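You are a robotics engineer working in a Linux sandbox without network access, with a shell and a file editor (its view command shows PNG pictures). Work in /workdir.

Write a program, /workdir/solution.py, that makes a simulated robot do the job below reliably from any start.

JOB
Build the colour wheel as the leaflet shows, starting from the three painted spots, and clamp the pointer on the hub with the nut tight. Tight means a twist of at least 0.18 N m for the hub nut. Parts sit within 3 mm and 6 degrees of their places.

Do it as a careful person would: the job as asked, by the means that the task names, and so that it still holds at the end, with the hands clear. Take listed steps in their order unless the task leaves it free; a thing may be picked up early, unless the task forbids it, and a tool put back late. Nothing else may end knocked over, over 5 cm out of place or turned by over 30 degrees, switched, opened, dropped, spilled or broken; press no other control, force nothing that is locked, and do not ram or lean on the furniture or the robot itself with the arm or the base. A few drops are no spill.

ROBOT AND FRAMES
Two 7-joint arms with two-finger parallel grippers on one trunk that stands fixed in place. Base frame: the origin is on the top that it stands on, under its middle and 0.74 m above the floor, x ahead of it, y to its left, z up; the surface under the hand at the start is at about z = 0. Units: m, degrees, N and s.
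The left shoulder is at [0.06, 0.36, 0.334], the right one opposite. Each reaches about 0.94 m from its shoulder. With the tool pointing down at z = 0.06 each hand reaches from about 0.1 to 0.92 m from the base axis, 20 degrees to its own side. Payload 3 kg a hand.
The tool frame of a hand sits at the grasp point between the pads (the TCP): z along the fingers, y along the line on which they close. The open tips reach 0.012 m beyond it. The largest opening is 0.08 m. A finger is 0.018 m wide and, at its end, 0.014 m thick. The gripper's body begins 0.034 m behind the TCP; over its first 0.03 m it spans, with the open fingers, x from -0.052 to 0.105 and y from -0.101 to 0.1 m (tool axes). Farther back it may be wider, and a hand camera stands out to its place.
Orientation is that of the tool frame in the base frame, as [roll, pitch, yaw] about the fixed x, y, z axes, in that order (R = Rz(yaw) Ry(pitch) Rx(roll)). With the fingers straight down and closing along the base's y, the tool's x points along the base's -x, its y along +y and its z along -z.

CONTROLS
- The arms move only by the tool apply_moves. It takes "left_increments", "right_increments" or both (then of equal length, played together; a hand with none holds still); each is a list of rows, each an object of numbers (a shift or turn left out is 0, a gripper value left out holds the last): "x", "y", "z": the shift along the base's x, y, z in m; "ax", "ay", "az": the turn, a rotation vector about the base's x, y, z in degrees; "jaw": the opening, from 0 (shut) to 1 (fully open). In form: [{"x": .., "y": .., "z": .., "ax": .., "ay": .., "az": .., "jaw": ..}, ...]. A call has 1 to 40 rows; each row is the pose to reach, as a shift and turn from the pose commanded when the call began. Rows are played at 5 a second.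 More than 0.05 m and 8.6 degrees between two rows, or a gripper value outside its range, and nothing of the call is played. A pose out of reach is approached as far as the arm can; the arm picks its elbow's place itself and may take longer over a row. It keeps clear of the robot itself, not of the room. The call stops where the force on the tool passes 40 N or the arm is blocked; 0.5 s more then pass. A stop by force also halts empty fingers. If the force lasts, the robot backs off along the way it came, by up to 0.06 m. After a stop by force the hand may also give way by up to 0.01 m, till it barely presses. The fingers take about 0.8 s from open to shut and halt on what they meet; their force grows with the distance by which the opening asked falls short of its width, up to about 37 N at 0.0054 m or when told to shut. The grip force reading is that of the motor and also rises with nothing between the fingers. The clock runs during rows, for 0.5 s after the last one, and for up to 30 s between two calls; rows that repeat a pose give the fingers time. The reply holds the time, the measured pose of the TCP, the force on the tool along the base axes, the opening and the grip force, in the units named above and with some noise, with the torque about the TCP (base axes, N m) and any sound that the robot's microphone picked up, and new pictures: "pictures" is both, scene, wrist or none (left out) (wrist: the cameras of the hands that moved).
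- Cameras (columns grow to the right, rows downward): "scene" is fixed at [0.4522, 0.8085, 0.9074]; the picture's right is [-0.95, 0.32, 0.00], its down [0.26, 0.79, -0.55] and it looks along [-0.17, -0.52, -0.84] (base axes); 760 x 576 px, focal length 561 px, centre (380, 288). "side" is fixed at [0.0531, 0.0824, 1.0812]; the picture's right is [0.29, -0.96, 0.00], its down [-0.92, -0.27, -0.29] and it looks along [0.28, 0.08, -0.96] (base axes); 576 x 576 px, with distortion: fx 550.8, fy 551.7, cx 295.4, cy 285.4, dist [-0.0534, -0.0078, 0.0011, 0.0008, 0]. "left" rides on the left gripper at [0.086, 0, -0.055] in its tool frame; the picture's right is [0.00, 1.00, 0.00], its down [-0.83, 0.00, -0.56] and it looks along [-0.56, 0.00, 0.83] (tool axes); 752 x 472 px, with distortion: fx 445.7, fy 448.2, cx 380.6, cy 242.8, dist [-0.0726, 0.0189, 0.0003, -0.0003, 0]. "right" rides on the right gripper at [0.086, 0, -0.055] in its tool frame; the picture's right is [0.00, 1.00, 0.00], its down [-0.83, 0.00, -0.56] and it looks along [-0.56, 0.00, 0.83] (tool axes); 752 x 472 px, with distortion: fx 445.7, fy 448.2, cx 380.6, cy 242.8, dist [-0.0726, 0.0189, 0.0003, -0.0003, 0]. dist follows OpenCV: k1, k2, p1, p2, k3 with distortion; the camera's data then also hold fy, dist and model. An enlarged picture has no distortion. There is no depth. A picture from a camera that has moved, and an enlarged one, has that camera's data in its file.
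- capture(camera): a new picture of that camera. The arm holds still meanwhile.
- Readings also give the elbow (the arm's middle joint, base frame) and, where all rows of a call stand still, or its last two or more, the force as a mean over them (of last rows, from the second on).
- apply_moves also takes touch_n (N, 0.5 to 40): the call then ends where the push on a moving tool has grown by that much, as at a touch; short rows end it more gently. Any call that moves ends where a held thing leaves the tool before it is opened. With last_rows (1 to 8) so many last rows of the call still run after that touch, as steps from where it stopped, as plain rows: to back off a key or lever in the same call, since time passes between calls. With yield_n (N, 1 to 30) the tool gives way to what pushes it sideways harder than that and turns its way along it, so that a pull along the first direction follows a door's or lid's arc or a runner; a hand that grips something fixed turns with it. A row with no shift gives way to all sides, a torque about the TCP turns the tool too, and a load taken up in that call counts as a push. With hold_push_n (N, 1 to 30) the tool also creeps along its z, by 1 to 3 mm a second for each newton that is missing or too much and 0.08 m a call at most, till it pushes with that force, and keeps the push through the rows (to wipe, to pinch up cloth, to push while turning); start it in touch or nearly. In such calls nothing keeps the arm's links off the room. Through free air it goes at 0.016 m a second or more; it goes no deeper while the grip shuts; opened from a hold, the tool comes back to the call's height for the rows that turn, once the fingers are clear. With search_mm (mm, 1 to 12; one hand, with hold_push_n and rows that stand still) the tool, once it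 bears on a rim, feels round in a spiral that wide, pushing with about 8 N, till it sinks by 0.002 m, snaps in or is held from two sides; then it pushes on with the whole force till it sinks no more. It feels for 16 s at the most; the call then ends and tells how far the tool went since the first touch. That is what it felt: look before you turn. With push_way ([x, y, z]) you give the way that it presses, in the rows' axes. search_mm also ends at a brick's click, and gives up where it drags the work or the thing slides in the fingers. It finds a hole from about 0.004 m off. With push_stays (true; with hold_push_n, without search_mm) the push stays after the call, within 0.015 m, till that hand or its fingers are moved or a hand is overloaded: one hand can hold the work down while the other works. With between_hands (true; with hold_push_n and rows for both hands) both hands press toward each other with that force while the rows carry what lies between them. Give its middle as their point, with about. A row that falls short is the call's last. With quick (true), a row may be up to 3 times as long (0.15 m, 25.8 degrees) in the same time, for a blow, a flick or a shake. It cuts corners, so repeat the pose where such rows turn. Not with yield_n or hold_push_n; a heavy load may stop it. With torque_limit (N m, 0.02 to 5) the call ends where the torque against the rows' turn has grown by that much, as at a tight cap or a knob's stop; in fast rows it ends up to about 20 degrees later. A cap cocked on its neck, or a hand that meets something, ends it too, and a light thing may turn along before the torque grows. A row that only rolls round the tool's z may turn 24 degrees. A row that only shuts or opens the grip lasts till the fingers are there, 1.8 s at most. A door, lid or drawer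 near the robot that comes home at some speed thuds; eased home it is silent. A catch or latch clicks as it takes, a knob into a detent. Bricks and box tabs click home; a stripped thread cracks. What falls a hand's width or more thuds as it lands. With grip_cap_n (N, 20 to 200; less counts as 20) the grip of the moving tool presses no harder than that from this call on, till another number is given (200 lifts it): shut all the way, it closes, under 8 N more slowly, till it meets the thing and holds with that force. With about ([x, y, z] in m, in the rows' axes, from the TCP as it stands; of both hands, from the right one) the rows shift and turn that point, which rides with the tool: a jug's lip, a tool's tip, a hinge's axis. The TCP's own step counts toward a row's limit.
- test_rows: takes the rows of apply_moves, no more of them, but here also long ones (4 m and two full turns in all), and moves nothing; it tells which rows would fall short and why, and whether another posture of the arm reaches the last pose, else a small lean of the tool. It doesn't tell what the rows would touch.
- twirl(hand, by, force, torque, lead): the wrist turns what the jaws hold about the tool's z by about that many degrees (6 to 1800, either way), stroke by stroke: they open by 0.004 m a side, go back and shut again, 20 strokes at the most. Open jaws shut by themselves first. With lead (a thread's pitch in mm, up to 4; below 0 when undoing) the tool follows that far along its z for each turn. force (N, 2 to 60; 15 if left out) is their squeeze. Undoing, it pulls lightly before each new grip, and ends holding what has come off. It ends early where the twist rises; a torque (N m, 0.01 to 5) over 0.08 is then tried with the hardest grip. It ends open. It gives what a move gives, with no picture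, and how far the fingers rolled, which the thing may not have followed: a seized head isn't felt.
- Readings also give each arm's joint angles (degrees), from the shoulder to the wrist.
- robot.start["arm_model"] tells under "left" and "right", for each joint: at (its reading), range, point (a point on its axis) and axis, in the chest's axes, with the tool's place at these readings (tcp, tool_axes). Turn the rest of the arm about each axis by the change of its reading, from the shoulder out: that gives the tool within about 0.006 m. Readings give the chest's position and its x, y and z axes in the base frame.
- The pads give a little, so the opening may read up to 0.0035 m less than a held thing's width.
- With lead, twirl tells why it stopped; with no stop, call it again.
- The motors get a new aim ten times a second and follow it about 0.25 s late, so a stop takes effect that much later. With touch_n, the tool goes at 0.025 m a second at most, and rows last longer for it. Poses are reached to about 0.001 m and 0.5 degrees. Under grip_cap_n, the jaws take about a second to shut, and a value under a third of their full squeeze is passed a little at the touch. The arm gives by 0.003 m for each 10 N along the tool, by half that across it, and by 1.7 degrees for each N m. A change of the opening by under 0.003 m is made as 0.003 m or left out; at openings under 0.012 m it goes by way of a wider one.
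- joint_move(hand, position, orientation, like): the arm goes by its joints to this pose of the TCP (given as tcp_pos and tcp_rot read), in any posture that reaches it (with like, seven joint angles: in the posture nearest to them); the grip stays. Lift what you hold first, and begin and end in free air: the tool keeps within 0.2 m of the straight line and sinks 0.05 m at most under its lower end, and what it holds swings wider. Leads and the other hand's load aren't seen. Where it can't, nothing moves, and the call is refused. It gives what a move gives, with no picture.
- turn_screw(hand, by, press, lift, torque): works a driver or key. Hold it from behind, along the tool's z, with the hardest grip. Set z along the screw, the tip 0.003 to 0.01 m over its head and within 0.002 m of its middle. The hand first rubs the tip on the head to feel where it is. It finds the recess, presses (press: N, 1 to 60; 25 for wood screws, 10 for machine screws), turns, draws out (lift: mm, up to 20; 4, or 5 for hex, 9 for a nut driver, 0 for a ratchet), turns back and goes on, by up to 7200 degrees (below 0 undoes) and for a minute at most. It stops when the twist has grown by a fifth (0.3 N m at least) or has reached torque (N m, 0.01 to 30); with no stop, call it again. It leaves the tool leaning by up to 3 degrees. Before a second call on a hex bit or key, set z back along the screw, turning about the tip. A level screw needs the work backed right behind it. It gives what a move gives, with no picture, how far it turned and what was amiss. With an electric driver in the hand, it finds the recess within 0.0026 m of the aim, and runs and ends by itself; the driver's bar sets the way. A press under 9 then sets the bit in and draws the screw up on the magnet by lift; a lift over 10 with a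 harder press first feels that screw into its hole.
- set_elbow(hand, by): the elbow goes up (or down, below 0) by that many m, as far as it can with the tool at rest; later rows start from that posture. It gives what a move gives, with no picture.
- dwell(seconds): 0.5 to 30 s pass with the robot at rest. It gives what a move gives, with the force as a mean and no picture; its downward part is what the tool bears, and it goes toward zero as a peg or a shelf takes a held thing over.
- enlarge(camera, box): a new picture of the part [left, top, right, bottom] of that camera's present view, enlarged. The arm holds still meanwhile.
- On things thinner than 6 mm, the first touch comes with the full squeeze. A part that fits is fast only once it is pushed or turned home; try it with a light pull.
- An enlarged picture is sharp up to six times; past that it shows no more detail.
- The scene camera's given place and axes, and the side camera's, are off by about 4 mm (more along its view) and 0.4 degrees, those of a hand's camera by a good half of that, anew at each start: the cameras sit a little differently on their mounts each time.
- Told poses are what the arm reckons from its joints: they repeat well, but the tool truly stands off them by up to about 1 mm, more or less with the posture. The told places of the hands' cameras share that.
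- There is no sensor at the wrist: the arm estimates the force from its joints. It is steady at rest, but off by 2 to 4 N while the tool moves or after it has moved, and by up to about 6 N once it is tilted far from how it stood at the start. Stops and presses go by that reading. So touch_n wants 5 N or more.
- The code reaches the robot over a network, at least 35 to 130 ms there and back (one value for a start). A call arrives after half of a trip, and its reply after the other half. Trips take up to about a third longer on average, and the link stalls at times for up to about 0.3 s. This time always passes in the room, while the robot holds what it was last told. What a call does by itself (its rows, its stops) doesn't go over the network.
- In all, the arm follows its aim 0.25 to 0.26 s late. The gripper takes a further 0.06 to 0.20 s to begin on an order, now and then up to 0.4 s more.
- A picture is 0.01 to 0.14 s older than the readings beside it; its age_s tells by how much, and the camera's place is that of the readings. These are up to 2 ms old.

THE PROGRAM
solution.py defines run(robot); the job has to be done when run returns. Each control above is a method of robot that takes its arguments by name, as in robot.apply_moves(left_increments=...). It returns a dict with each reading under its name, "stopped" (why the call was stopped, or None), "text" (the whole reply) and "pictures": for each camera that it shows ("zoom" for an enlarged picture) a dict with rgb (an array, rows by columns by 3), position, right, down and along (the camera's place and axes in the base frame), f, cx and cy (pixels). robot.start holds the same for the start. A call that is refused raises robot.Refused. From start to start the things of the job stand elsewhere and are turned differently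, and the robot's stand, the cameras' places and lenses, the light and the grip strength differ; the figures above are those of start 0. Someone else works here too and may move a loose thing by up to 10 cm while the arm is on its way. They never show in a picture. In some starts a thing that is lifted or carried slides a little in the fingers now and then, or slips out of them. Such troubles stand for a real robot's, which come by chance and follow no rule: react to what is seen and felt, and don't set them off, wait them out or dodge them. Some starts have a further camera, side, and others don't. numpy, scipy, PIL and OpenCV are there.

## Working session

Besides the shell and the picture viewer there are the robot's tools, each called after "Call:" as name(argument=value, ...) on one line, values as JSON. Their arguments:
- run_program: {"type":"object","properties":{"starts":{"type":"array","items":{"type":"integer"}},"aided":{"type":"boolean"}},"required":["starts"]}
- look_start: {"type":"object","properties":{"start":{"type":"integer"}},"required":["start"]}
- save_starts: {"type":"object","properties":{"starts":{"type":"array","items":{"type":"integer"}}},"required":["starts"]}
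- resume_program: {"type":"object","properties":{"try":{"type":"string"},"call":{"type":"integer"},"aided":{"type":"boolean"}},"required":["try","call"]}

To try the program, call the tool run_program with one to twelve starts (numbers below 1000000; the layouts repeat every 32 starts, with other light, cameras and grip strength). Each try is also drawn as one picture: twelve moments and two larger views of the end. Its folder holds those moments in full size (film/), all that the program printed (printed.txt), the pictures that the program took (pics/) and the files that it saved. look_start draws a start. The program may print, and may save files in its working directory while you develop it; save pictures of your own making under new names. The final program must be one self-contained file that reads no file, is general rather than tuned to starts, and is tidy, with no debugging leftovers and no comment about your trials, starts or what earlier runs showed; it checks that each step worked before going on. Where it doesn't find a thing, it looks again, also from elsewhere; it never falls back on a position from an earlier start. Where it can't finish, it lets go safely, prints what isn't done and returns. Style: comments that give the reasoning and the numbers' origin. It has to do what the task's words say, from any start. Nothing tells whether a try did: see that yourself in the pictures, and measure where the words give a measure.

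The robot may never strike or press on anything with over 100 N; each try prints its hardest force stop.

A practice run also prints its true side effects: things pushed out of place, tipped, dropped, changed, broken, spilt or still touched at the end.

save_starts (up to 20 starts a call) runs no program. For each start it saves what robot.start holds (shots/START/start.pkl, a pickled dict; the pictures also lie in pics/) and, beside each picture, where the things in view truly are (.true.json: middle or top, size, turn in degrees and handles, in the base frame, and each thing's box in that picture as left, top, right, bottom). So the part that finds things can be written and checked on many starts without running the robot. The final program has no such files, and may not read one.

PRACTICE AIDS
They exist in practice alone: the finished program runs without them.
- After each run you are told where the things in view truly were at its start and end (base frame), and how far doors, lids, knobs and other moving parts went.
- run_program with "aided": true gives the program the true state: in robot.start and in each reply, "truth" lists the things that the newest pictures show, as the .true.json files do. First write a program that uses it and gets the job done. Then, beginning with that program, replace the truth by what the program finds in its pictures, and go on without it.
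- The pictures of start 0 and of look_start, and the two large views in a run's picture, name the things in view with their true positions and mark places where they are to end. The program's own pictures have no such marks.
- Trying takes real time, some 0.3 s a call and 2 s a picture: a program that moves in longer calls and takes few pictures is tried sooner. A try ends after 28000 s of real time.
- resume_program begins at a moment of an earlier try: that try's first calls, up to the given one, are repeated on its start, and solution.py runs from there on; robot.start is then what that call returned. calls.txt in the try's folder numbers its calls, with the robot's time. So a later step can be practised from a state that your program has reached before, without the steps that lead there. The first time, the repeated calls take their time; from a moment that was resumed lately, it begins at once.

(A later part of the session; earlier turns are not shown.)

Call:
run_program(starts=[3072,3075,3077,3079,3081,3082,3084,3085,3086,3092,3093,3101])

```text
start 3072: the program ran to its end; ended at 938 s after 614 calls; force stops 0; side effects: none; picture: runs/052_start3072/film.png
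truly, at the start (base frame, m): colour wheel disc middle [0.355, 0.2, 0.028], turned -90.0 degrees; primrose tint tile middle [0.423, -0.235, 0.011], turned -173.0 degrees; peach tint tile middle [0.395, -0.097, 0.011], turned -90.0 degrees; rose tint tile middle [0.395, 0.497, 0.011], turned -90.0 degrees; lilac tint tile middle [0.504, -0.14, 0.011], turned -131.0 degrees; sky tint tile middle [0.462, 0.014, 0.011], turned -12.0 degrees; mint tint tile middle [0.315, 0.405, 0.011], turned -90.0 degrees; yellow hue tile middle [0.247, 0.394, 0.011], turned 87.0 degrees; yellow orange hue tile middle [0.315, 0.497, 0.011], turned -90.0 degrees; orange hue tile middle [0.315, -0.097, 0.011], turned -90.0 degrees; red orange hue tile middle [0.315, 0.589, 0.011], turned -90.0 degrees; red hue tile middle [0.378, -0.016, 0.011], turned -92.0 degrees; red violet hue tile middle [0.395, 0.405, 0.011], turned -90.0 degrees; violet hue tile middle [0.422, -0.165, 0.011], turned -2.0 degrees; blue violet hue tile middle [0.235, 0.497, 0.011], turned -90.0 degrees; blue hue tile middle [0.208, -0.161, 0.011], turned -134.0 degrees
truly, at the end (base frame, m): colour wheel disc middle [0.354, 0.201, 0.028], turned -90.0 degrees; primrose tint tile middle [0.398, 0.201, 0.02], turned -90.0 degrees; peach tint tile middle [0.376, 0.163, 0.02], turned -150.0 degrees; rose tint tile middle [0.331, 0.163, 0.02], turned 150.0 degrees; lilac tint tile middle [0.309, 0.202, 0.02], turned 90.0 degrees; sky tint tile middle [0.332, 0.24, 0.02], turned 30.0 degrees; mint tint tile middle [0.376, 0.24, 0.02], turned -30.0 degrees; yellow hue tile middle [0.461, 0.201, 0.02], turned -90.0 degrees; yellow orange hue tile middle [0.447, 0.147, 0.02], turned -120.0 degrees; orange hue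 tile middle [0.407, 0.109, 0.02], turned -150.0 degrees; red orange hue tile middle [0.353, 0.094, 0.02], turned 180.0 degrees; red hue tile middle [0.3, 0.109, 0.02], turned 150.0 degrees; red violet hue tile middle [0.261, 0.147, 0.02], turned 120.0 degrees; violet hue tile middle [0.247, 0.202, 0.02], turned 90.0 degrees; blue violet hue tile middle [0.262, 0.255, 0.02], turned 60.0 degrees; blue hue tile middle [0.301, 0.294, 0.02], turned 30.0 degrees
The wheel is built and the nut is tight.

start 3075: the program ran to its end; ended at 1024 s after 646 calls; force stops 0; side effects: none; picture: runs/052_start3075/film.png
truly, at the start (base frame, m): colour wheel disc middle [0.352, 0.191, 0.028], turned -90.0 degrees; primrose tint tile middle [0.521, -0.091, 0.01], turned 152.0 degrees; peach tint tile middle [0.391, -0.107, 0.011], turned -90.0 degrees; rose tint tile middle [0.394, 0.487, 0.011], turned -90.0 degrees; lilac tint tile middle [0.201, -0.077, 0.011], turned -19.0 degrees; sky tint tile middle [0.237, -0.004, 0.011], turned 135.0 degrees; mint tint tile middle [0.306, 0.405, 0.011], turned -31.0 degrees; yellow hue tile middle [0.182, 0.398, 0.01], turned 97.0 degrees; yellow orange hue tile middle [0.314, 0.488, 0.011], turned -90.0 degrees; orange hue tile middle [0.476, -0.005, 0.011], turned 83.0 degrees; red orange hue tile middle [0.314, 0.58, 0.011], turned -90.0 degrees; red hue tile middle [0.324, -0.101, 0.011], turned 130.0 degrees; red violet hue tile middle [0.393, 0.395, 0.011], turned -90.0 degrees; violet hue tile middle [0.337, -0.201, 0.011], turned 69.0 degrees; blue violet hue tile middle [0.206, 0.496, 0.011], turned 36.0 degrees; blue hue tile middle [0.186, -0.24, 0.011], turned -41.0 degrees
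truly, at the end (base frame, m): colour wheel disc middle [0.351, 0.19, 0.028], turned -90.0 degrees; primrose tint tile middle [0.396, 0.19, 0.02], turned -90.0 degrees; peach tint tile middle [0.373, 0.151, 0.02], turned -150.0 degrees; rose tint tile middle [0.329, 0.152, 0.02], turned 149.0 degrees; lilac tint tile middle [0.307, 0.191, 0.02], turned 89.0 degrees; sky tint tile middle [0.329, 0.229, 0.02], turned 30.0 degrees; mint tint tile middle [0.375, 0.229, 0.02], turned -31.0 degrees; yellow hue tile middle [0.459, 0.19, 0.02], turned -91.0 degrees; yellow orange hue tile middle [0.444, 0.136, 0.02], turned -120.0 degrees; orange hue tile middle [0.404, 0.097, 0.02], turned -150.0 degrees; red orange hue tile middle [0.351, 0.083, 0.02], turned 179.0 degrees; red hue tile middle [0.297, 0.098, 0.02], turned 150.0 degrees; red violet hue tile middle [0.259, 0.137, 0.02], turned 119.0 degrees; violet hue tile middle [0.245, 0.192, 0.02], turned 90.0 degrees; blue violet hue tile middle [0.259, 0.245, 0.02], turned 60.0 degrees; blue hue tile middle [0.299, 0.284, 0.02], turned 30.0 degrees
The wheel is built and the nut is tight.

start 3077: the program ran to its end; ended at 1001 s after 632 calls; force stops 0; side effects: none; picture: runs/052_start3077/film.png
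truly, at the start (base frame, m): colour wheel disc middle [0.355, 0.3, 0.028], turned -90.0 degrees; primrose tint tile middle [0.5, -0.105, 0.011], turned 156.0 degrees; peach tint tile middle [0.358, 0.003, 0.011], turned 88.0 degrees; rose tint tile middle [0.5, 0.714, 0.011], turned 5.0 degrees; lilac tint tile middle [0.267, 0.003, 0.011], turned 159.0 degrees; sky tint tile middle [0.338, -0.092, 0.011], turned 83.0 degrees; mint tint tile middle [0.312, 0.534, 0.011], turned -62.0 degrees; yellow hue tile middle [0.228, 0.515, 0.011], turned -43.0 degrees; yellow orange hue tile middle [0.407, 0.646, 0.011], turned 158.0 degrees; orange hue tile middle [0.509, -0.015, 0.011], turned 30.0 degrees; red orange hue tile middle [0.315, 0.689, 0.011], turned -90.0 degrees; red hue tile middle [0.395, 0.095, 0.011], turned -90.0 degrees; red violet hue tile middle [0.395, 0.505, 0.011], turned -90.0 degrees; violet hue tile middle [0.405, -0.149, 0.009], turned -175.0 degrees; blue violet hue tile middle [0.21, 0.604, 0.011], turned -167.0 degrees; blue hue tile middle [0.234, -0.145, 0.01], turned -92.0 degrees
truly, at the end (base frame, m): colour wheel disc middle [0.362, 0.293, 0.028], turned -85.0 degrees; primrose tint tile middle [0.406, 0.298, 0.02], turned -85.0 degrees; peach tint tile middle [0.387, 0.257, 0.02], turned -145.0 degrees; rose tint tile middle [0.343, 0.253, 0.02], turned 155.0 degrees; lilac tint tile middle [0.317, 0.289, 0.02], turned 95.0 degrees; sky tint tile middle [0.336, 0.33, 0.02], turned 35.0 degrees; mint tint tile middle [0.381, 0.334, 0.02], turned -25.0 degrees; yellow hue tile middle [0.468, 0.303, 0.02], turned -85.0 degrees; yellow orange hue tile middle [0.459, 0.248, 0.02], turned -115.0 degrees; orange hue tile middle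 [0.423, 0.205, 0.02], turned -145.0 degrees; red orange hue tile middle [0.37, 0.187, 0.02], turned -175.0 degrees; red hue tile middle [0.316, 0.197, 0.02], turned 155.0 degrees; red violet hue tile middle [0.273, 0.232, 0.02], turned 125.0 degrees; violet hue tile middle [0.255, 0.284, 0.02], turned 95.0 degrees; blue violet hue tile middle [0.265, 0.338, 0.02], turned 65.0 degrees; blue hue tile middle [0.301, 0.381, 0.02], turned 35.0 degrees
The wheel is built and the nut is tight.

start 3079: the program ran to its end; ended at 995 s after 630 calls; force stops 2, the hardest at 40 N; side effects: none; picture: runs/052_start3079/film.png
truly, at the start (base frame, m): colour wheel disc middle [0.34, 0.296, 0.028], turned -90.0 degrees; primrose tint tile middle [0.304, -0.142, 0.011], turned -77.0 degrees; peach tint tile middle [0.487, -0.064, 0.011], turned -156.0 degrees; rose tint tile middle [0.372, 0.578, 0.011], turned 172.0 degrees; lilac tint tile middle [0.226, -0.01, 0.011], turned 165.0 degrees; sky tint tile middle [0.299, 0.091, 0.011], turned -90.0 degrees; mint tint tile middle [0.3, 0.501, 0.011], turned -90.0 degrees; yellow hue tile middle [0.181, 0.508, 0.011], turned -158.0 degrees; yellow orange hue tile middle [0.386, 0.683, 0.011], turned 145.0 degrees; orange hue tile middle [0.299, -0.001, 0.011], turned -90.0 degrees; red orange hue tile middle [0.293, 0.72, 0.011], turned 3.0 degrees; red hue tile middle [0.376, 0.044, 0.011], turned -166.0 degrees; red violet hue tile middle [0.38, 0.501, 0.011], turned -90.0 degrees; violet hue tile middle [0.394, -0.151, 0.01], turned -13.0 degrees; blue violet hue tile middle [0.183, 0.596, 0.011], turned -55.0 degrees; blue hue tile middle [0.186, -0.09, 0.011], turned -18.0 degrees
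truly, at the end (base frame, m): colour wheel disc middle [0.341, 0.296, 0.028], turned -99.0 degrees; primrose tint tile middle [0.386, 0.289, 0.02], turned -98.0 degrees; peach tint tile middle [0.358, 0.254, 0.02], turned -159.0 degrees; rose tint tile middle [0.313, 0.261, 0.02], turned 141.0 degrees; lilac tint tile middle [0.297, 0.302, 0.02], turned 81.0 degrees; sky tint tile middle [0.325, 0.337, 0.02], turned 21.0 degrees; mint tint tile middle [0.37, 0.33, 0.02], turned -39.0 degrees; yellow hue tile middle [0.447, 0.279, 0.02], turned -99.0 degrees; yellow orange hue tile middle [0.425, 0.228, 0.02], turned -129.0 degrees; orange hue tile middle [0.38, 0.196, 0.02], turned -159.0 degrees; red orange hue tile middle [0.325, 0.19, 0.02], turned 171.0 degrees; red hue tile middle [0.275, 0.212, 0.02], turned 141.0 degrees; red violet hue tile middle [0.241, 0.257, 0.02], turned 112.0 degrees; violet hue tile middle [0.236, 0.311, 0.02], turned 81.0 degrees; blue violet hue tile middle [0.258, 0.362, 0.02], turned 51.0 degrees; blue hue tile middle [0.303, 0.395, 0.02], turned 21.0 degrees
The wheel is built and the nut is tight.

start 3081: the program ran to its end; ended at 1056 s after 661 calls; force stops 2, the hardest at 87 N; side effects: none; picture: runs/052_start3081/film.png
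truly, at the start (base frame, m): colour wheel disc middle [0.355, 0.25, 0.028], turned -90.0 degrees; primrose tint tile middle [0.315, -0.139, 0.011], turned -90.0 degrees; peach tint tile middle [0.185, -0.083, 0.01], turned 6.0 degrees; rose tint tile middle [0.457, 0.674, 0.011], turned 89.0 degrees; lilac tint tile middle [0.216, -0.022, 0.011], turned 177.0 degrees; sky tint tile middle [0.353, 0.048, 0.011], turned -74.0 degrees; mint tint tile middle [0.315, 0.455, 0.011], turned -90.0 degrees; yellow hue tile middle [0.253, 0.474, 0.011], turned 173.0 degrees; yellow orange hue tile middle [0.315, 0.547, 0.011], turned -90.0 degrees; orange hue tile middle [0.472, 0.007, 0.011], turned 20.0 degrees; red orange hue tile middle [0.315, 0.639, 0.011], turned -90.0 degrees; red hue tile middle [0.31, -0.046, 0.011], turned 110.0 degrees; red violet hue tile middle [0.395, 0.455, 0.011], turned -90.0 degrees; violet hue tile middle [0.401, -0.094, 0.011], turned -177.0 degrees; blue violet hue tile middle [0.235, 0.547, 0.011], turned -90.0 degrees; blue hue tile middle [0.241, -0.167, 0.011], turned -95.0 degrees
truly, at the end (base frame, m): colour wheel disc middle [0.363, 0.223, 0.028], turned -91.0 degrees; primrose tint tile middle [0.408, 0.222, 0.02], turned -91.0 degrees; peach tint tile middle [0.385, 0.184, 0.02], turned -151.0 degrees; rose tint tile middle [0.34, 0.185, 0.02], turned 149.0 degrees; lilac tint tile middle [0.319, 0.224, 0.02], turned 89.0 degrees; sky tint tile middle [0.341, 0.263, 0.02], turned 29.0 degrees; mint tint tile middle [0.387, 0.262, 0.02], turned -31.0 degrees; yellow hue tile middle [0.47, 0.221, 0.02], turned -91.0 degrees; yellow orange hue tile middle [0.455, 0.168, 0.02], turned -121.0 degrees; orange hue tile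 middle [0.415, 0.13, 0.02], turned -151.0 degrees; red orange hue tile middle [0.361, 0.116, 0.02], turned 179.0 degrees; red hue tile middle [0.308, 0.132, 0.02], turned 149.0 degrees; red violet hue tile middle [0.27, 0.171, 0.02], turned 119.0 degrees; violet hue tile middle [0.256, 0.226, 0.02], turned 89.0 degrees; blue violet hue tile middle [0.271, 0.279, 0.02], turned 59.0 degrees; blue hue tile middle [0.311, 0.317, 0.02], turned 29.0 degrees
The wheel is built and the nut is tight.

start 3082: the program ran to its end; ended at 995 s after 611 calls; force stops 0; side effects: none; picture: runs/052_start3082/film.png
truly, at the start (base frame, m): colour wheel disc middle [0.355, 0.2, 0.028], turned -90.0 degrees; primrose tint tile middle [0.332, -0.236, 0.011], turned -103.0 degrees; peach tint tile middle [0.517, -0.141, 0.011], turned -78.0 degrees; rose tint tile middle [0.395, 0.497, 0.011], turned -90.0 degrees; lilac tint tile middle [0.224, -0.106, 0.011], turned 32.0 degrees; sky tint tile middle [0.475, -0.015, 0.011], turned 144.0 degrees; mint tint tile middle [0.315, 0.405, 0.011], turned -90.0 degrees; yellow hue tile middle [0.235, 0.405, 0.011], turned -90.0 degrees; yellow orange hue tile middle [0.315, 0.497, 0.011], turned -90.0 degrees; orange hue tile middle [0.365, -0.093, 0.011], turned 176.0 degrees; red orange hue tile middle [0.315, 0.589, 0.011], turned -90.0 degrees; red hue tile middle [0.328, -0.016, 0.011], turned -8.0 degrees; red violet hue tile middle [0.395, 0.405, 0.011], turned -90.0 degrees; violet hue tile middle [0.452, -0.221, 0.011], turned -157.0 degrees; blue violet hue tile middle [0.235, 0.497, 0.011], turned -90.0 degrees; blue hue tile middle [0.185, -0.249, 0.01], turned -165.0 degrees
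truly, at the end (base frame, m): colour wheel disc middle [0.355, 0.2, 0.028], turned -110.0 degrees; primrose tint tile middle [0.397, 0.185, 0.02], turned -109.0 degrees; peach tint tile middle [0.363, 0.157, 0.02], turned -169.0 degrees; rose tint tile middle [0.322, 0.171, 0.02], turned 130.0 degrees; lilac tint tile middle [0.313, 0.215, 0.02], turned 71.0 degrees; sky tint tile middle [0.347, 0.244, 0.02], turned 11.0 degrees; mint tint tile middle [0.389, 0.229, 0.02], turned -49.0 degrees; yellow hue tile middle [0.456, 0.165, 0.02], turned -110.0 degrees; yellow orange hue tile middle [0.425, 0.119, 0.02], turned -139.0 degrees; orange hue tile middle [0.375, 0.095, 0.02], turned -170.0 degrees; red orange hue tile middle [0.32, 0.099, 0.02], turned 161.0 degrees; red hue tile middle [0.274, 0.131, 0.02], turned 130.0 degrees; red violet hue tile middle [0.25, 0.181, 0.02], turned 100.0 degrees; violet hue tile middle [0.255, 0.236, 0.02], turned 71.0 degrees; blue violet hue tile middle [0.286, 0.282, 0.02], turned 41.0 degrees; blue hue tile middle [0.336, 0.306, 0.02], turned 10.0 degrees
The wheel is built and the nut is tight.

start 3084: the program ran to its end; ended at 1090 s after 645 calls; force stops 0; side effects: none; picture: runs/052_start3084/film.png
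truly, at the start (base frame, m): colour wheel disc middle [0.355, 0.2, 0.028], turned -90.0 degrees; primrose tint tile middle [0.306, -0.227, 0.011], turned -43.0 degrees; peach tint tile middle [0.379, -0.096, 0.011], turned 125.0 degrees; rose tint tile middle [0.395, 0.497, 0.011], turned -90.0 degrees; lilac tint tile middle [0.245, -0.097, 0.011], turned 147.0 degrees; sky tint tile middle [0.496, -0.163, 0.011], turned 123.0 degrees; mint tint tile middle [0.315, 0.405, 0.011], turned -90.0 degrees; yellow hue tile middle [0.235, 0.405, 0.011], turned -90.0 degrees; yellow orange hue tile middle [0.332, 0.498, 0.011], turned -122.0 degrees; orange hue tile middle [0.315, -0.097, 0.011], turned -90.0 degrees; red orange hue tile middle [0.315, 0.589, 0.011], turned -90.0 degrees; red hue tile middle [0.453, -0.078, 0.011], turned 74.0 degrees; red violet hue tile middle [0.395, 0.405, 0.011], turned -90.0 degrees; violet hue tile middle [0.406, -0.2, 0.011], turned -89.0 degrees; blue violet hue tile middle [0.235, 0.497, 0.011], turned -90.0 degrees; blue hue tile middle [0.199, -0.195, 0.011], turned -158.0 degrees
truly, at the end (base frame, m): colour wheel disc middle [0.356, 0.202, 0.028], turned -90.0 degrees; primrose tint tile middle [0.401, 0.202, 0.02], turned -90.0 degrees; peach tint tile middle [0.378, 0.164, 0.02], turned -150.0 degrees; rose tint tile middle [0.333, 0.164, 0.02], turned 150.0 degrees; lilac tint tile middle [0.311, 0.202, 0.02], turned 90.0 degrees; sky tint tile middle [0.334, 0.241, 0.02], turned 30.0 degrees; mint tint tile middle [0.378, 0.241, 0.02], turned -30.0 degrees; yellow hue tile middle [0.463, 0.202, 0.02], turned -90.0 degrees; yellow orange hue tile middle [0.448, 0.149, 0.02], turned -120.0 degrees; orange hue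 tile middle [0.41, 0.109, 0.02], turned -150.0 degrees; red orange hue tile middle [0.356, 0.095, 0.02], turned 180.0 degrees; red hue tile middle [0.302, 0.109, 0.02], turned 150.0 degrees; red violet hue tile middle [0.264, 0.149, 0.02], turned 120.0 degrees; violet hue tile middle [0.249, 0.203, 0.02], turned 90.0 degrees; blue violet hue tile middle [0.263, 0.256, 0.02], turned 60.0 degrees; blue hue tile middle [0.302, 0.295, 0.02], turned 30.0 degrees
The wheel is built and the nut is tight.

start 3085: the program ran to its end; ended at 995 s after 633 calls; force stops 0; side effects: none; picture: runs/052_start3085/film.png
truly, at the start (base frame, m): colour wheel disc middle [0.355, 0.2, 0.028], turned -90.0 degrees; primrose tint tile middle [0.207, -0.237, 0.011], turned 33.0 degrees; peach tint tile middle [0.418, -0.162, 0.011], turned -152.0 degrees; rose tint tile middle [0.395, 0.497, 0.011], turned -90.0 degrees; lilac tint tile middle [0.178, -0.106, 0.009], turned -95.0 degrees; sky tint tile middle [0.315, -0.005, 0.011], turned -90.0 degrees; mint tint tile middle [0.184, 0.596, 0.009], turned 89.0 degrees; yellow hue tile middle [0.235, 0.405, 0.011], turned -90.0 degrees; yellow orange hue tile middle [0.5, 0.609, 0.011], turned 168.0 degrees; orange hue tile middle [0.306, -0.12, 0.011], turned 4.0 degrees; red orange hue tile middle [0.315, 0.589, 0.011], turned -90.0 degrees; red hue tile middle [0.395, -0.005, 0.011], turned -90.0 degrees; red violet hue tile middle [0.395, 0.405, 0.011], turned -90.0 degrees; violet hue tile middle [0.501, -0.133, 0.011], turned 175.0 degrees; blue violet hue tile middle [0.235, 0.497, 0.011], turned -90.0 degrees; blue hue tile middle [0.377, -0.248, 0.009], turned 1.0 degrees
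truly, at the end (base frame, m): colour wheel disc middle [0.356, 0.2, 0.028], turned -90.0 degrees; primrose tint tile middle [0.401, 0.2, 0.02], turned -90.0 degrees; peach tint tile middle [0.379, 0.162, 0.02], turned -150.0 degrees; rose tint tile middle [0.334, 0.161, 0.02], turned 150.0 degrees; lilac tint tile middle [0.312, 0.2, 0.02], turned 90.0 degrees; sky tint tile middle [0.334, 0.239, 0.02], turned 30.0 degrees; mint tint tile middle [0.379, 0.239, 0.02], turned -30.0 degrees; yellow hue tile middle [0.463, 0.201, 0.02], turned -90.0 degrees; yellow orange hue tile middle [0.448, 0.147, 0.02], turned -120.0 degrees; orange hue tile middle [0.409, 0.107, 0.02], turned -150.0 degrees; red orange hue tile middle [0.355, 0.093, 0.02], turned 180.0 degrees; red hue tile middle [0.302, 0.108, 0.02], turned 150.0 degrees; red violet hue tile middle [0.263, 0.147, 0.02], turned 120.0 degrees; violet hue tile middle [0.249, 0.201, 0.02], turned 90.0 degrees; blue violet hue tile middle [0.263, 0.254, 0.02], turned 60.0 degrees; blue hue tile middle [0.302, 0.293, 0.02], turned 30.0 degrees
The wheel is built and the nut is tight.

start 3086: the program ran to its end; ended at 1006 s after 628 calls; force stops 1, the hardest at 40 N; side effects: none; picture: runs/052_start3086/film.png
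truly, at the start (base frame, m): colour wheel disc middle [0.355, 0.2, 0.028], turned -90.0 degrees; primrose tint tile middle [0.462, -0.249, 0.009], turned -66.0 degrees; peach tint tile middle [0.527, -0.121, 0.01], turned -152.0 degrees; rose tint tile middle [0.411, 0.496, 0.011], turned -17.0 degrees; lilac tint tile middle [0.211, -0.099, 0.011], turned -30.0 degrees; sky tint tile middle [0.315, -0.005, 0.011], turned -90.0 degrees; mint tint tile middle [0.327, 0.394, 0.011], turned -127.0 degrees; yellow hue tile middle [0.243, 0.413, 0.011], turned -40.0 degrees; yellow orange hue tile middle [0.315, 0.497, 0.011], turned -90.0 degrees; orange hue tile middle [0.353, -0.125, 0.011], turned 142.0 degrees; red orange hue tile middle [0.314, 0.627, 0.011], turned 130.0 degrees; red hue tile middle [0.384, -0.041, 0.011], turned -172.0 degrees; red violet hue tile middle [0.411, 0.4, 0.011], turned -107.0 degrees; violet hue tile middle [0.32, -0.243, 0.01], turned 139.0 degrees; blue violet hue tile middle [0.193, 0.507, 0.011], turned -122.0 degrees; blue hue tile middle [0.203, -0.176, 0.011], turned 157.0 degrees
truly, at the end (base frame, m): colour wheel disc middle [0.354, 0.201, 0.028], turned -109.0 degrees; primrose tint tile middle [0.396, 0.186, 0.02], turned -109.0 degrees; peach tint tile middle [0.362, 0.157, 0.02], turned -169.0 degrees; rose tint tile middle [0.32, 0.172, 0.02], turned 130.0 degrees; lilac tint tile middle [0.311, 0.216, 0.02], turned 71.0 degrees; sky tint tile middle [0.345, 0.245, 0.02], turned 11.0 degrees; mint tint tile middle [0.388, 0.23, 0.02], turned -49.0 degrees; yellow hue tile middle [0.455, 0.165, 0.02], turned -109.0 degrees; yellow orange hue tile middle [0.423, 0.12, 0.02], turned -139.0 degrees; orange hue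 tile middle [0.374, 0.095, 0.02], turned -169.0 degrees; red orange hue tile middle [0.319, 0.099, 0.02], turned 161.0 degrees; red hue tile middle [0.273, 0.131, 0.02], turned 131.0 degrees; red violet hue tile middle [0.248, 0.181, 0.02], turned 101.0 degrees; violet hue tile middle [0.252, 0.236, 0.02], turned 71.0 degrees; blue violet hue tile middle [0.283, 0.282, 0.02], turned 41.0 degrees; blue hue tile middle [0.333, 0.306, 0.02], turned 11.0 degrees
The wheel is built and the nut is tight.

start 3092: the program ran to its end; ended at 1243 s after 738 calls; force stops 0; side effects: none; picture: runs/052_start3092/film.png
truly, at the start (base frame, m): colour wheel disc middle [0.305, 0.3, 0.028], turned -90.0 degrees; primrose tint tile middle [0.265, -0.089, 0.011], turned -90.0 degrees; peach tint tile middle [0.362, 0.072, 0.011], turned 154.0 degrees; rose tint tile middle [0.363, 0.573, 0.011], turned 19.0 degrees; lilac tint tile middle [0.142, 0.024, 0.011], turned -122.0 degrees; sky tint tile middle [0.367, -0.137, 0.011], turned 64.0 degrees; mint tint tile middle [0.281, 0.502, 0.011], turned -152.0 degrees; yellow hue tile middle [0.167, 0.499, 0.011], turned -62.0 degrees; yellow orange hue tile middle [0.265, 0.597, 0.011], turned -90.0 degrees; orange hue tile middle [0.248, 0.03, 0.011], turned -41.0 degrees; red orange hue tile middle [0.265, 0.689, 0.011], turned -90.0 degrees; red hue tile middle [0.464, -0.053, 0.011], turned -51.0 degrees; red violet hue tile middle [0.178, 0.695, 0.011], turned 13.0 degrees; violet hue tile middle [0.351, -0.022, 0.011], turned -114.0 degrees; blue violet hue tile middle [0.338, 0.681, 0.011], turned 75.0 degrees; blue hue tile middle [0.169, -0.109, 0.011], turned -117.0 degrees
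truly, at the end (base frame, m): colour wheel disc middle [0.303, 0.301, 0.028], turned -109.0 degrees; primrose tint tile middle [0.345, 0.287, 0.02], turned -109.0 degrees; peach tint tile middle [0.311, 0.257, 0.02], turned -169.0 degrees; rose tint tile middle [0.27, 0.272, 0.02], turned 131.0 degrees; lilac tint tile middle [0.261, 0.315, 0.02], turned 71.0 degrees; sky tint tile middle [0.294, 0.345, 0.02], turned 11.0 degrees; mint tint tile middle [0.336, 0.331, 0.02], turned -49.0 degrees; yellow hue tile middle [0.404, 0.267, 0.02], turned -109.0 degrees; yellow orange hue tile middle [0.374, 0.221, 0.02], turned -139.0 degrees; orange hue tile middle [0.324, 0.197, 0.02], turned -169.0 degrees; red orange hue tile middle [0.269, 0.2, 0.02], turned 161.0 degrees; red hue tile middle [0.223, 0.23, 0.02], turned 131.0 degrees; red violet hue tile middle [0.198, 0.28, 0.02], turned 101.0 degrees; violet hue tile middle [0.202, 0.336, 0.02], turned 71.0 degrees; blue violet hue tile middle [0.232, 0.382, 0.02], turned 41.0 degrees; blue hue tile middle [0.282, 0.407, 0.02], turned 11.0 degrees
The wheel is built and the nut is tight.

start 3093: the program ran to its end; ended at 940 s after 616 calls; force stops 0; side effects: none; picture: runs/052_start3093/film.png
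truly, at the start (base frame, m): colour wheel disc middle [0.341, 0.25, 0.028], turned -91.0 degrees; primrose tint tile middle [0.342, -0.176, 0.011], turned 113.0 degrees; peach tint tile middle [0.417, -0.016, 0.011], turned 87.0 degrees; rose tint tile middle [0.476, 0.669, 0.011], turned -18.0 degrees; lilac tint tile middle [0.217, -0.045, 0.011], turned -91.0 degrees; sky tint tile middle [0.298, 0.046, 0.011], turned -91.0 degrees; mint tint tile middle [0.394, 0.549, 0.011], turned -73.0 degrees; yellow hue tile middle [0.203, 0.464, 0.011], turned -139.0 degrees; yellow orange hue tile middle [0.305, 0.548, 0.011], turned -91.0 degrees; orange hue tile middle [0.297, -0.046, 0.011], turned -91.0 degrees; red orange hue tile middle [0.306, 0.64, 0.011], turned -91.0 degrees; red hue tile middle [0.389, 0.057, 0.011], turned -6.0 degrees; red violet hue tile middle [0.384, 0.455, 0.011], turned -91.0 degrees; violet hue tile middle [0.468, -0.117, 0.011], turned -35.0 degrees; blue violet hue tile middle [0.225, 0.549, 0.011], turned -91.0 degrees; blue hue tile middle [0.213, -0.198, 0.01], turned -44.0 degrees
truly, at the end (base frame, m): colour wheel disc middle [0.338, 0.252, 0.028], turned -110.0 degrees; primrose tint tile middle [0.38, 0.237, 0.02], turned -110.0 degrees; peach tint tile middle [0.346, 0.208, 0.02], turned -170.0 degrees; rose tint tile middle [0.304, 0.223, 0.02], turned 130.0 degrees; lilac tint tile middle [0.296, 0.267, 0.02], turned 70.0 degrees; sky tint tile middle [0.33, 0.296, 0.02], turned 10.0 degrees; mint tint tile middle [0.372, 0.281, 0.02], turned -50.0 degrees; yellow hue tile middle [0.439, 0.215, 0.02], turned -110.0 degrees; yellow orange hue tile middle [0.407, 0.17, 0.02], turned -140.0 degrees; orange hue tile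 middle [0.356, 0.146, 0.02], turned -170.0 degrees; red orange hue tile middle [0.301, 0.152, 0.02], turned 160.0 degrees; red hue tile middle [0.256, 0.183, 0.02], turned 130.0 degrees; red violet hue tile middle [0.233, 0.234, 0.02], turned 100.0 degrees; violet hue tile middle [0.238, 0.289, 0.02], turned 70.0 degrees; blue violet hue tile middle [0.27, 0.335, 0.02], turned 40.0 degrees; blue hue tile middle [0.32, 0.358, 0.02], turned 10.0 degrees
The wheel is built and the nut is tight.

start 3101: the program ran to its end; ended at 1024 s after 653 calls; force stops 0; side effects: none; picture: runs/052_start3101/film.png
truly, at the start (base frame, m): colour wheel disc middle [0.355, 0.2, 0.028], turned -90.0 degrees; primrose tint tile middle [0.294, -0.231, 0.011], turned -106.0 degrees; peach tint tile middle [0.432, -0.11, 0.011], turned -85.0 degrees; rose tint tile middle [0.395, 0.615, 0.011], turned 121.0 degrees; lilac tint tile middle [0.327, -0.084, 0.011], turned -93.0 degrees; sky tint tile middle [0.371, -0.218, 0.011], turned 53.0 degrees; mint tint tile middle [0.238, 0.407, 0.011], turned -165.0 degrees; yellow hue tile middle [0.18, 0.481, 0.01], turned -144.0 degrees; yellow orange hue tile middle [0.271, 0.484, 0.011], turned -8.0 degrees; orange hue tile middle [0.525, -0.174, 0.01], turned -148.0 degrees; red orange hue tile middle [0.315, 0.589, 0.011], turned -90.0 degrees; red hue tile middle [0.411, 0.001, 0.011], turned 23.0 degrees; red violet hue tile middle [0.395, 0.405, 0.011], turned -90.0 degrees; violet hue tile middle [0.256, -0.083, 0.011], turned -154.0 degrees; blue violet hue tile middle [0.374, 0.502, 0.011], turned -94.0 degrees; blue hue tile middle [0.209, -0.223, 0.011], turned 22.0 degrees
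truly, at the end (base frame, m): colour wheel disc middle [0.353, 0.2, 0.028], turned -90.0 degrees; primrose tint tile middle [0.397, 0.2, 0.02], turned -90.0 degrees; peach tint tile middle [0.375, 0.161, 0.02], turned -150.0 degrees; rose tint tile middle [0.331, 0.161, 0.02], turned 150.0 degrees; lilac tint tile middle [0.308, 0.2, 0.02], turned 90.0 degrees; sky tint tile middle [0.331, 0.239, 0.02], turned 30.0 degrees; mint tint tile middle [0.375, 0.238, 0.02], turned -30.0 degrees; yellow hue tile middle [0.46, 0.2, 0.02], turned -90.0 degrees; yellow orange hue tile middle [0.446, 0.146, 0.02], turned -120.0 degrees; orange hue tile middle [0.406, 0.107, 0.02], turned -150.0 degrees; red orange hue tile middle [0.352, 0.093, 0.02], turned 180.0 degrees; red hue tile middle [0.299, 0.107, 0.02], turned 150.0 degrees; red violet hue tile middle [0.261, 0.147, 0.02], turned 120.0 degrees; violet hue tile middle [0.246, 0.2, 0.02], turned 90.0 degrees; blue violet hue tile middle [0.26, 0.254, 0.02], turned 60.0 degrees; blue hue tile middle [0.3, 0.292, 0.02], turned 30.0 degrees
The wheel is built and the nut is tight.
```

```bash
cd /workdir && ls runs/052_start3081 && cat runs/052_start3081/printed.txt && wc -l runs/052_start3081/calls.txt && grep -n -i -E "stop|force|87" runs/052_start3081/calls.txt | head -40
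```

```text
calls.txt
film
film.png
pics
printed.txt
solution.py
The wheel is built and the nut is tight.
647 runs/052_start3081/calls.txt
87:87 178.9 s apply_moves
92:92 187.0 s joint_move
151:151 287.9 s joint_move
187:187 343.1 s apply_moves
217:217 387.7 s joint_move
287:287 496.1 s apply_moves
350:350 587.3 s apply_moves
387:387 653.3 s apply_moves
487:487 803.1 s apply_moves
517:517 871.4 s apply_moves
518:518 872.2 s apply_moves
519:519 873.5 s apply_moves
520:520 877.2 s apply_moves
521:521 878.4 s apply_moves
587:587 982.9 s apply_moves
589:589 987.4 s apply_moves
```

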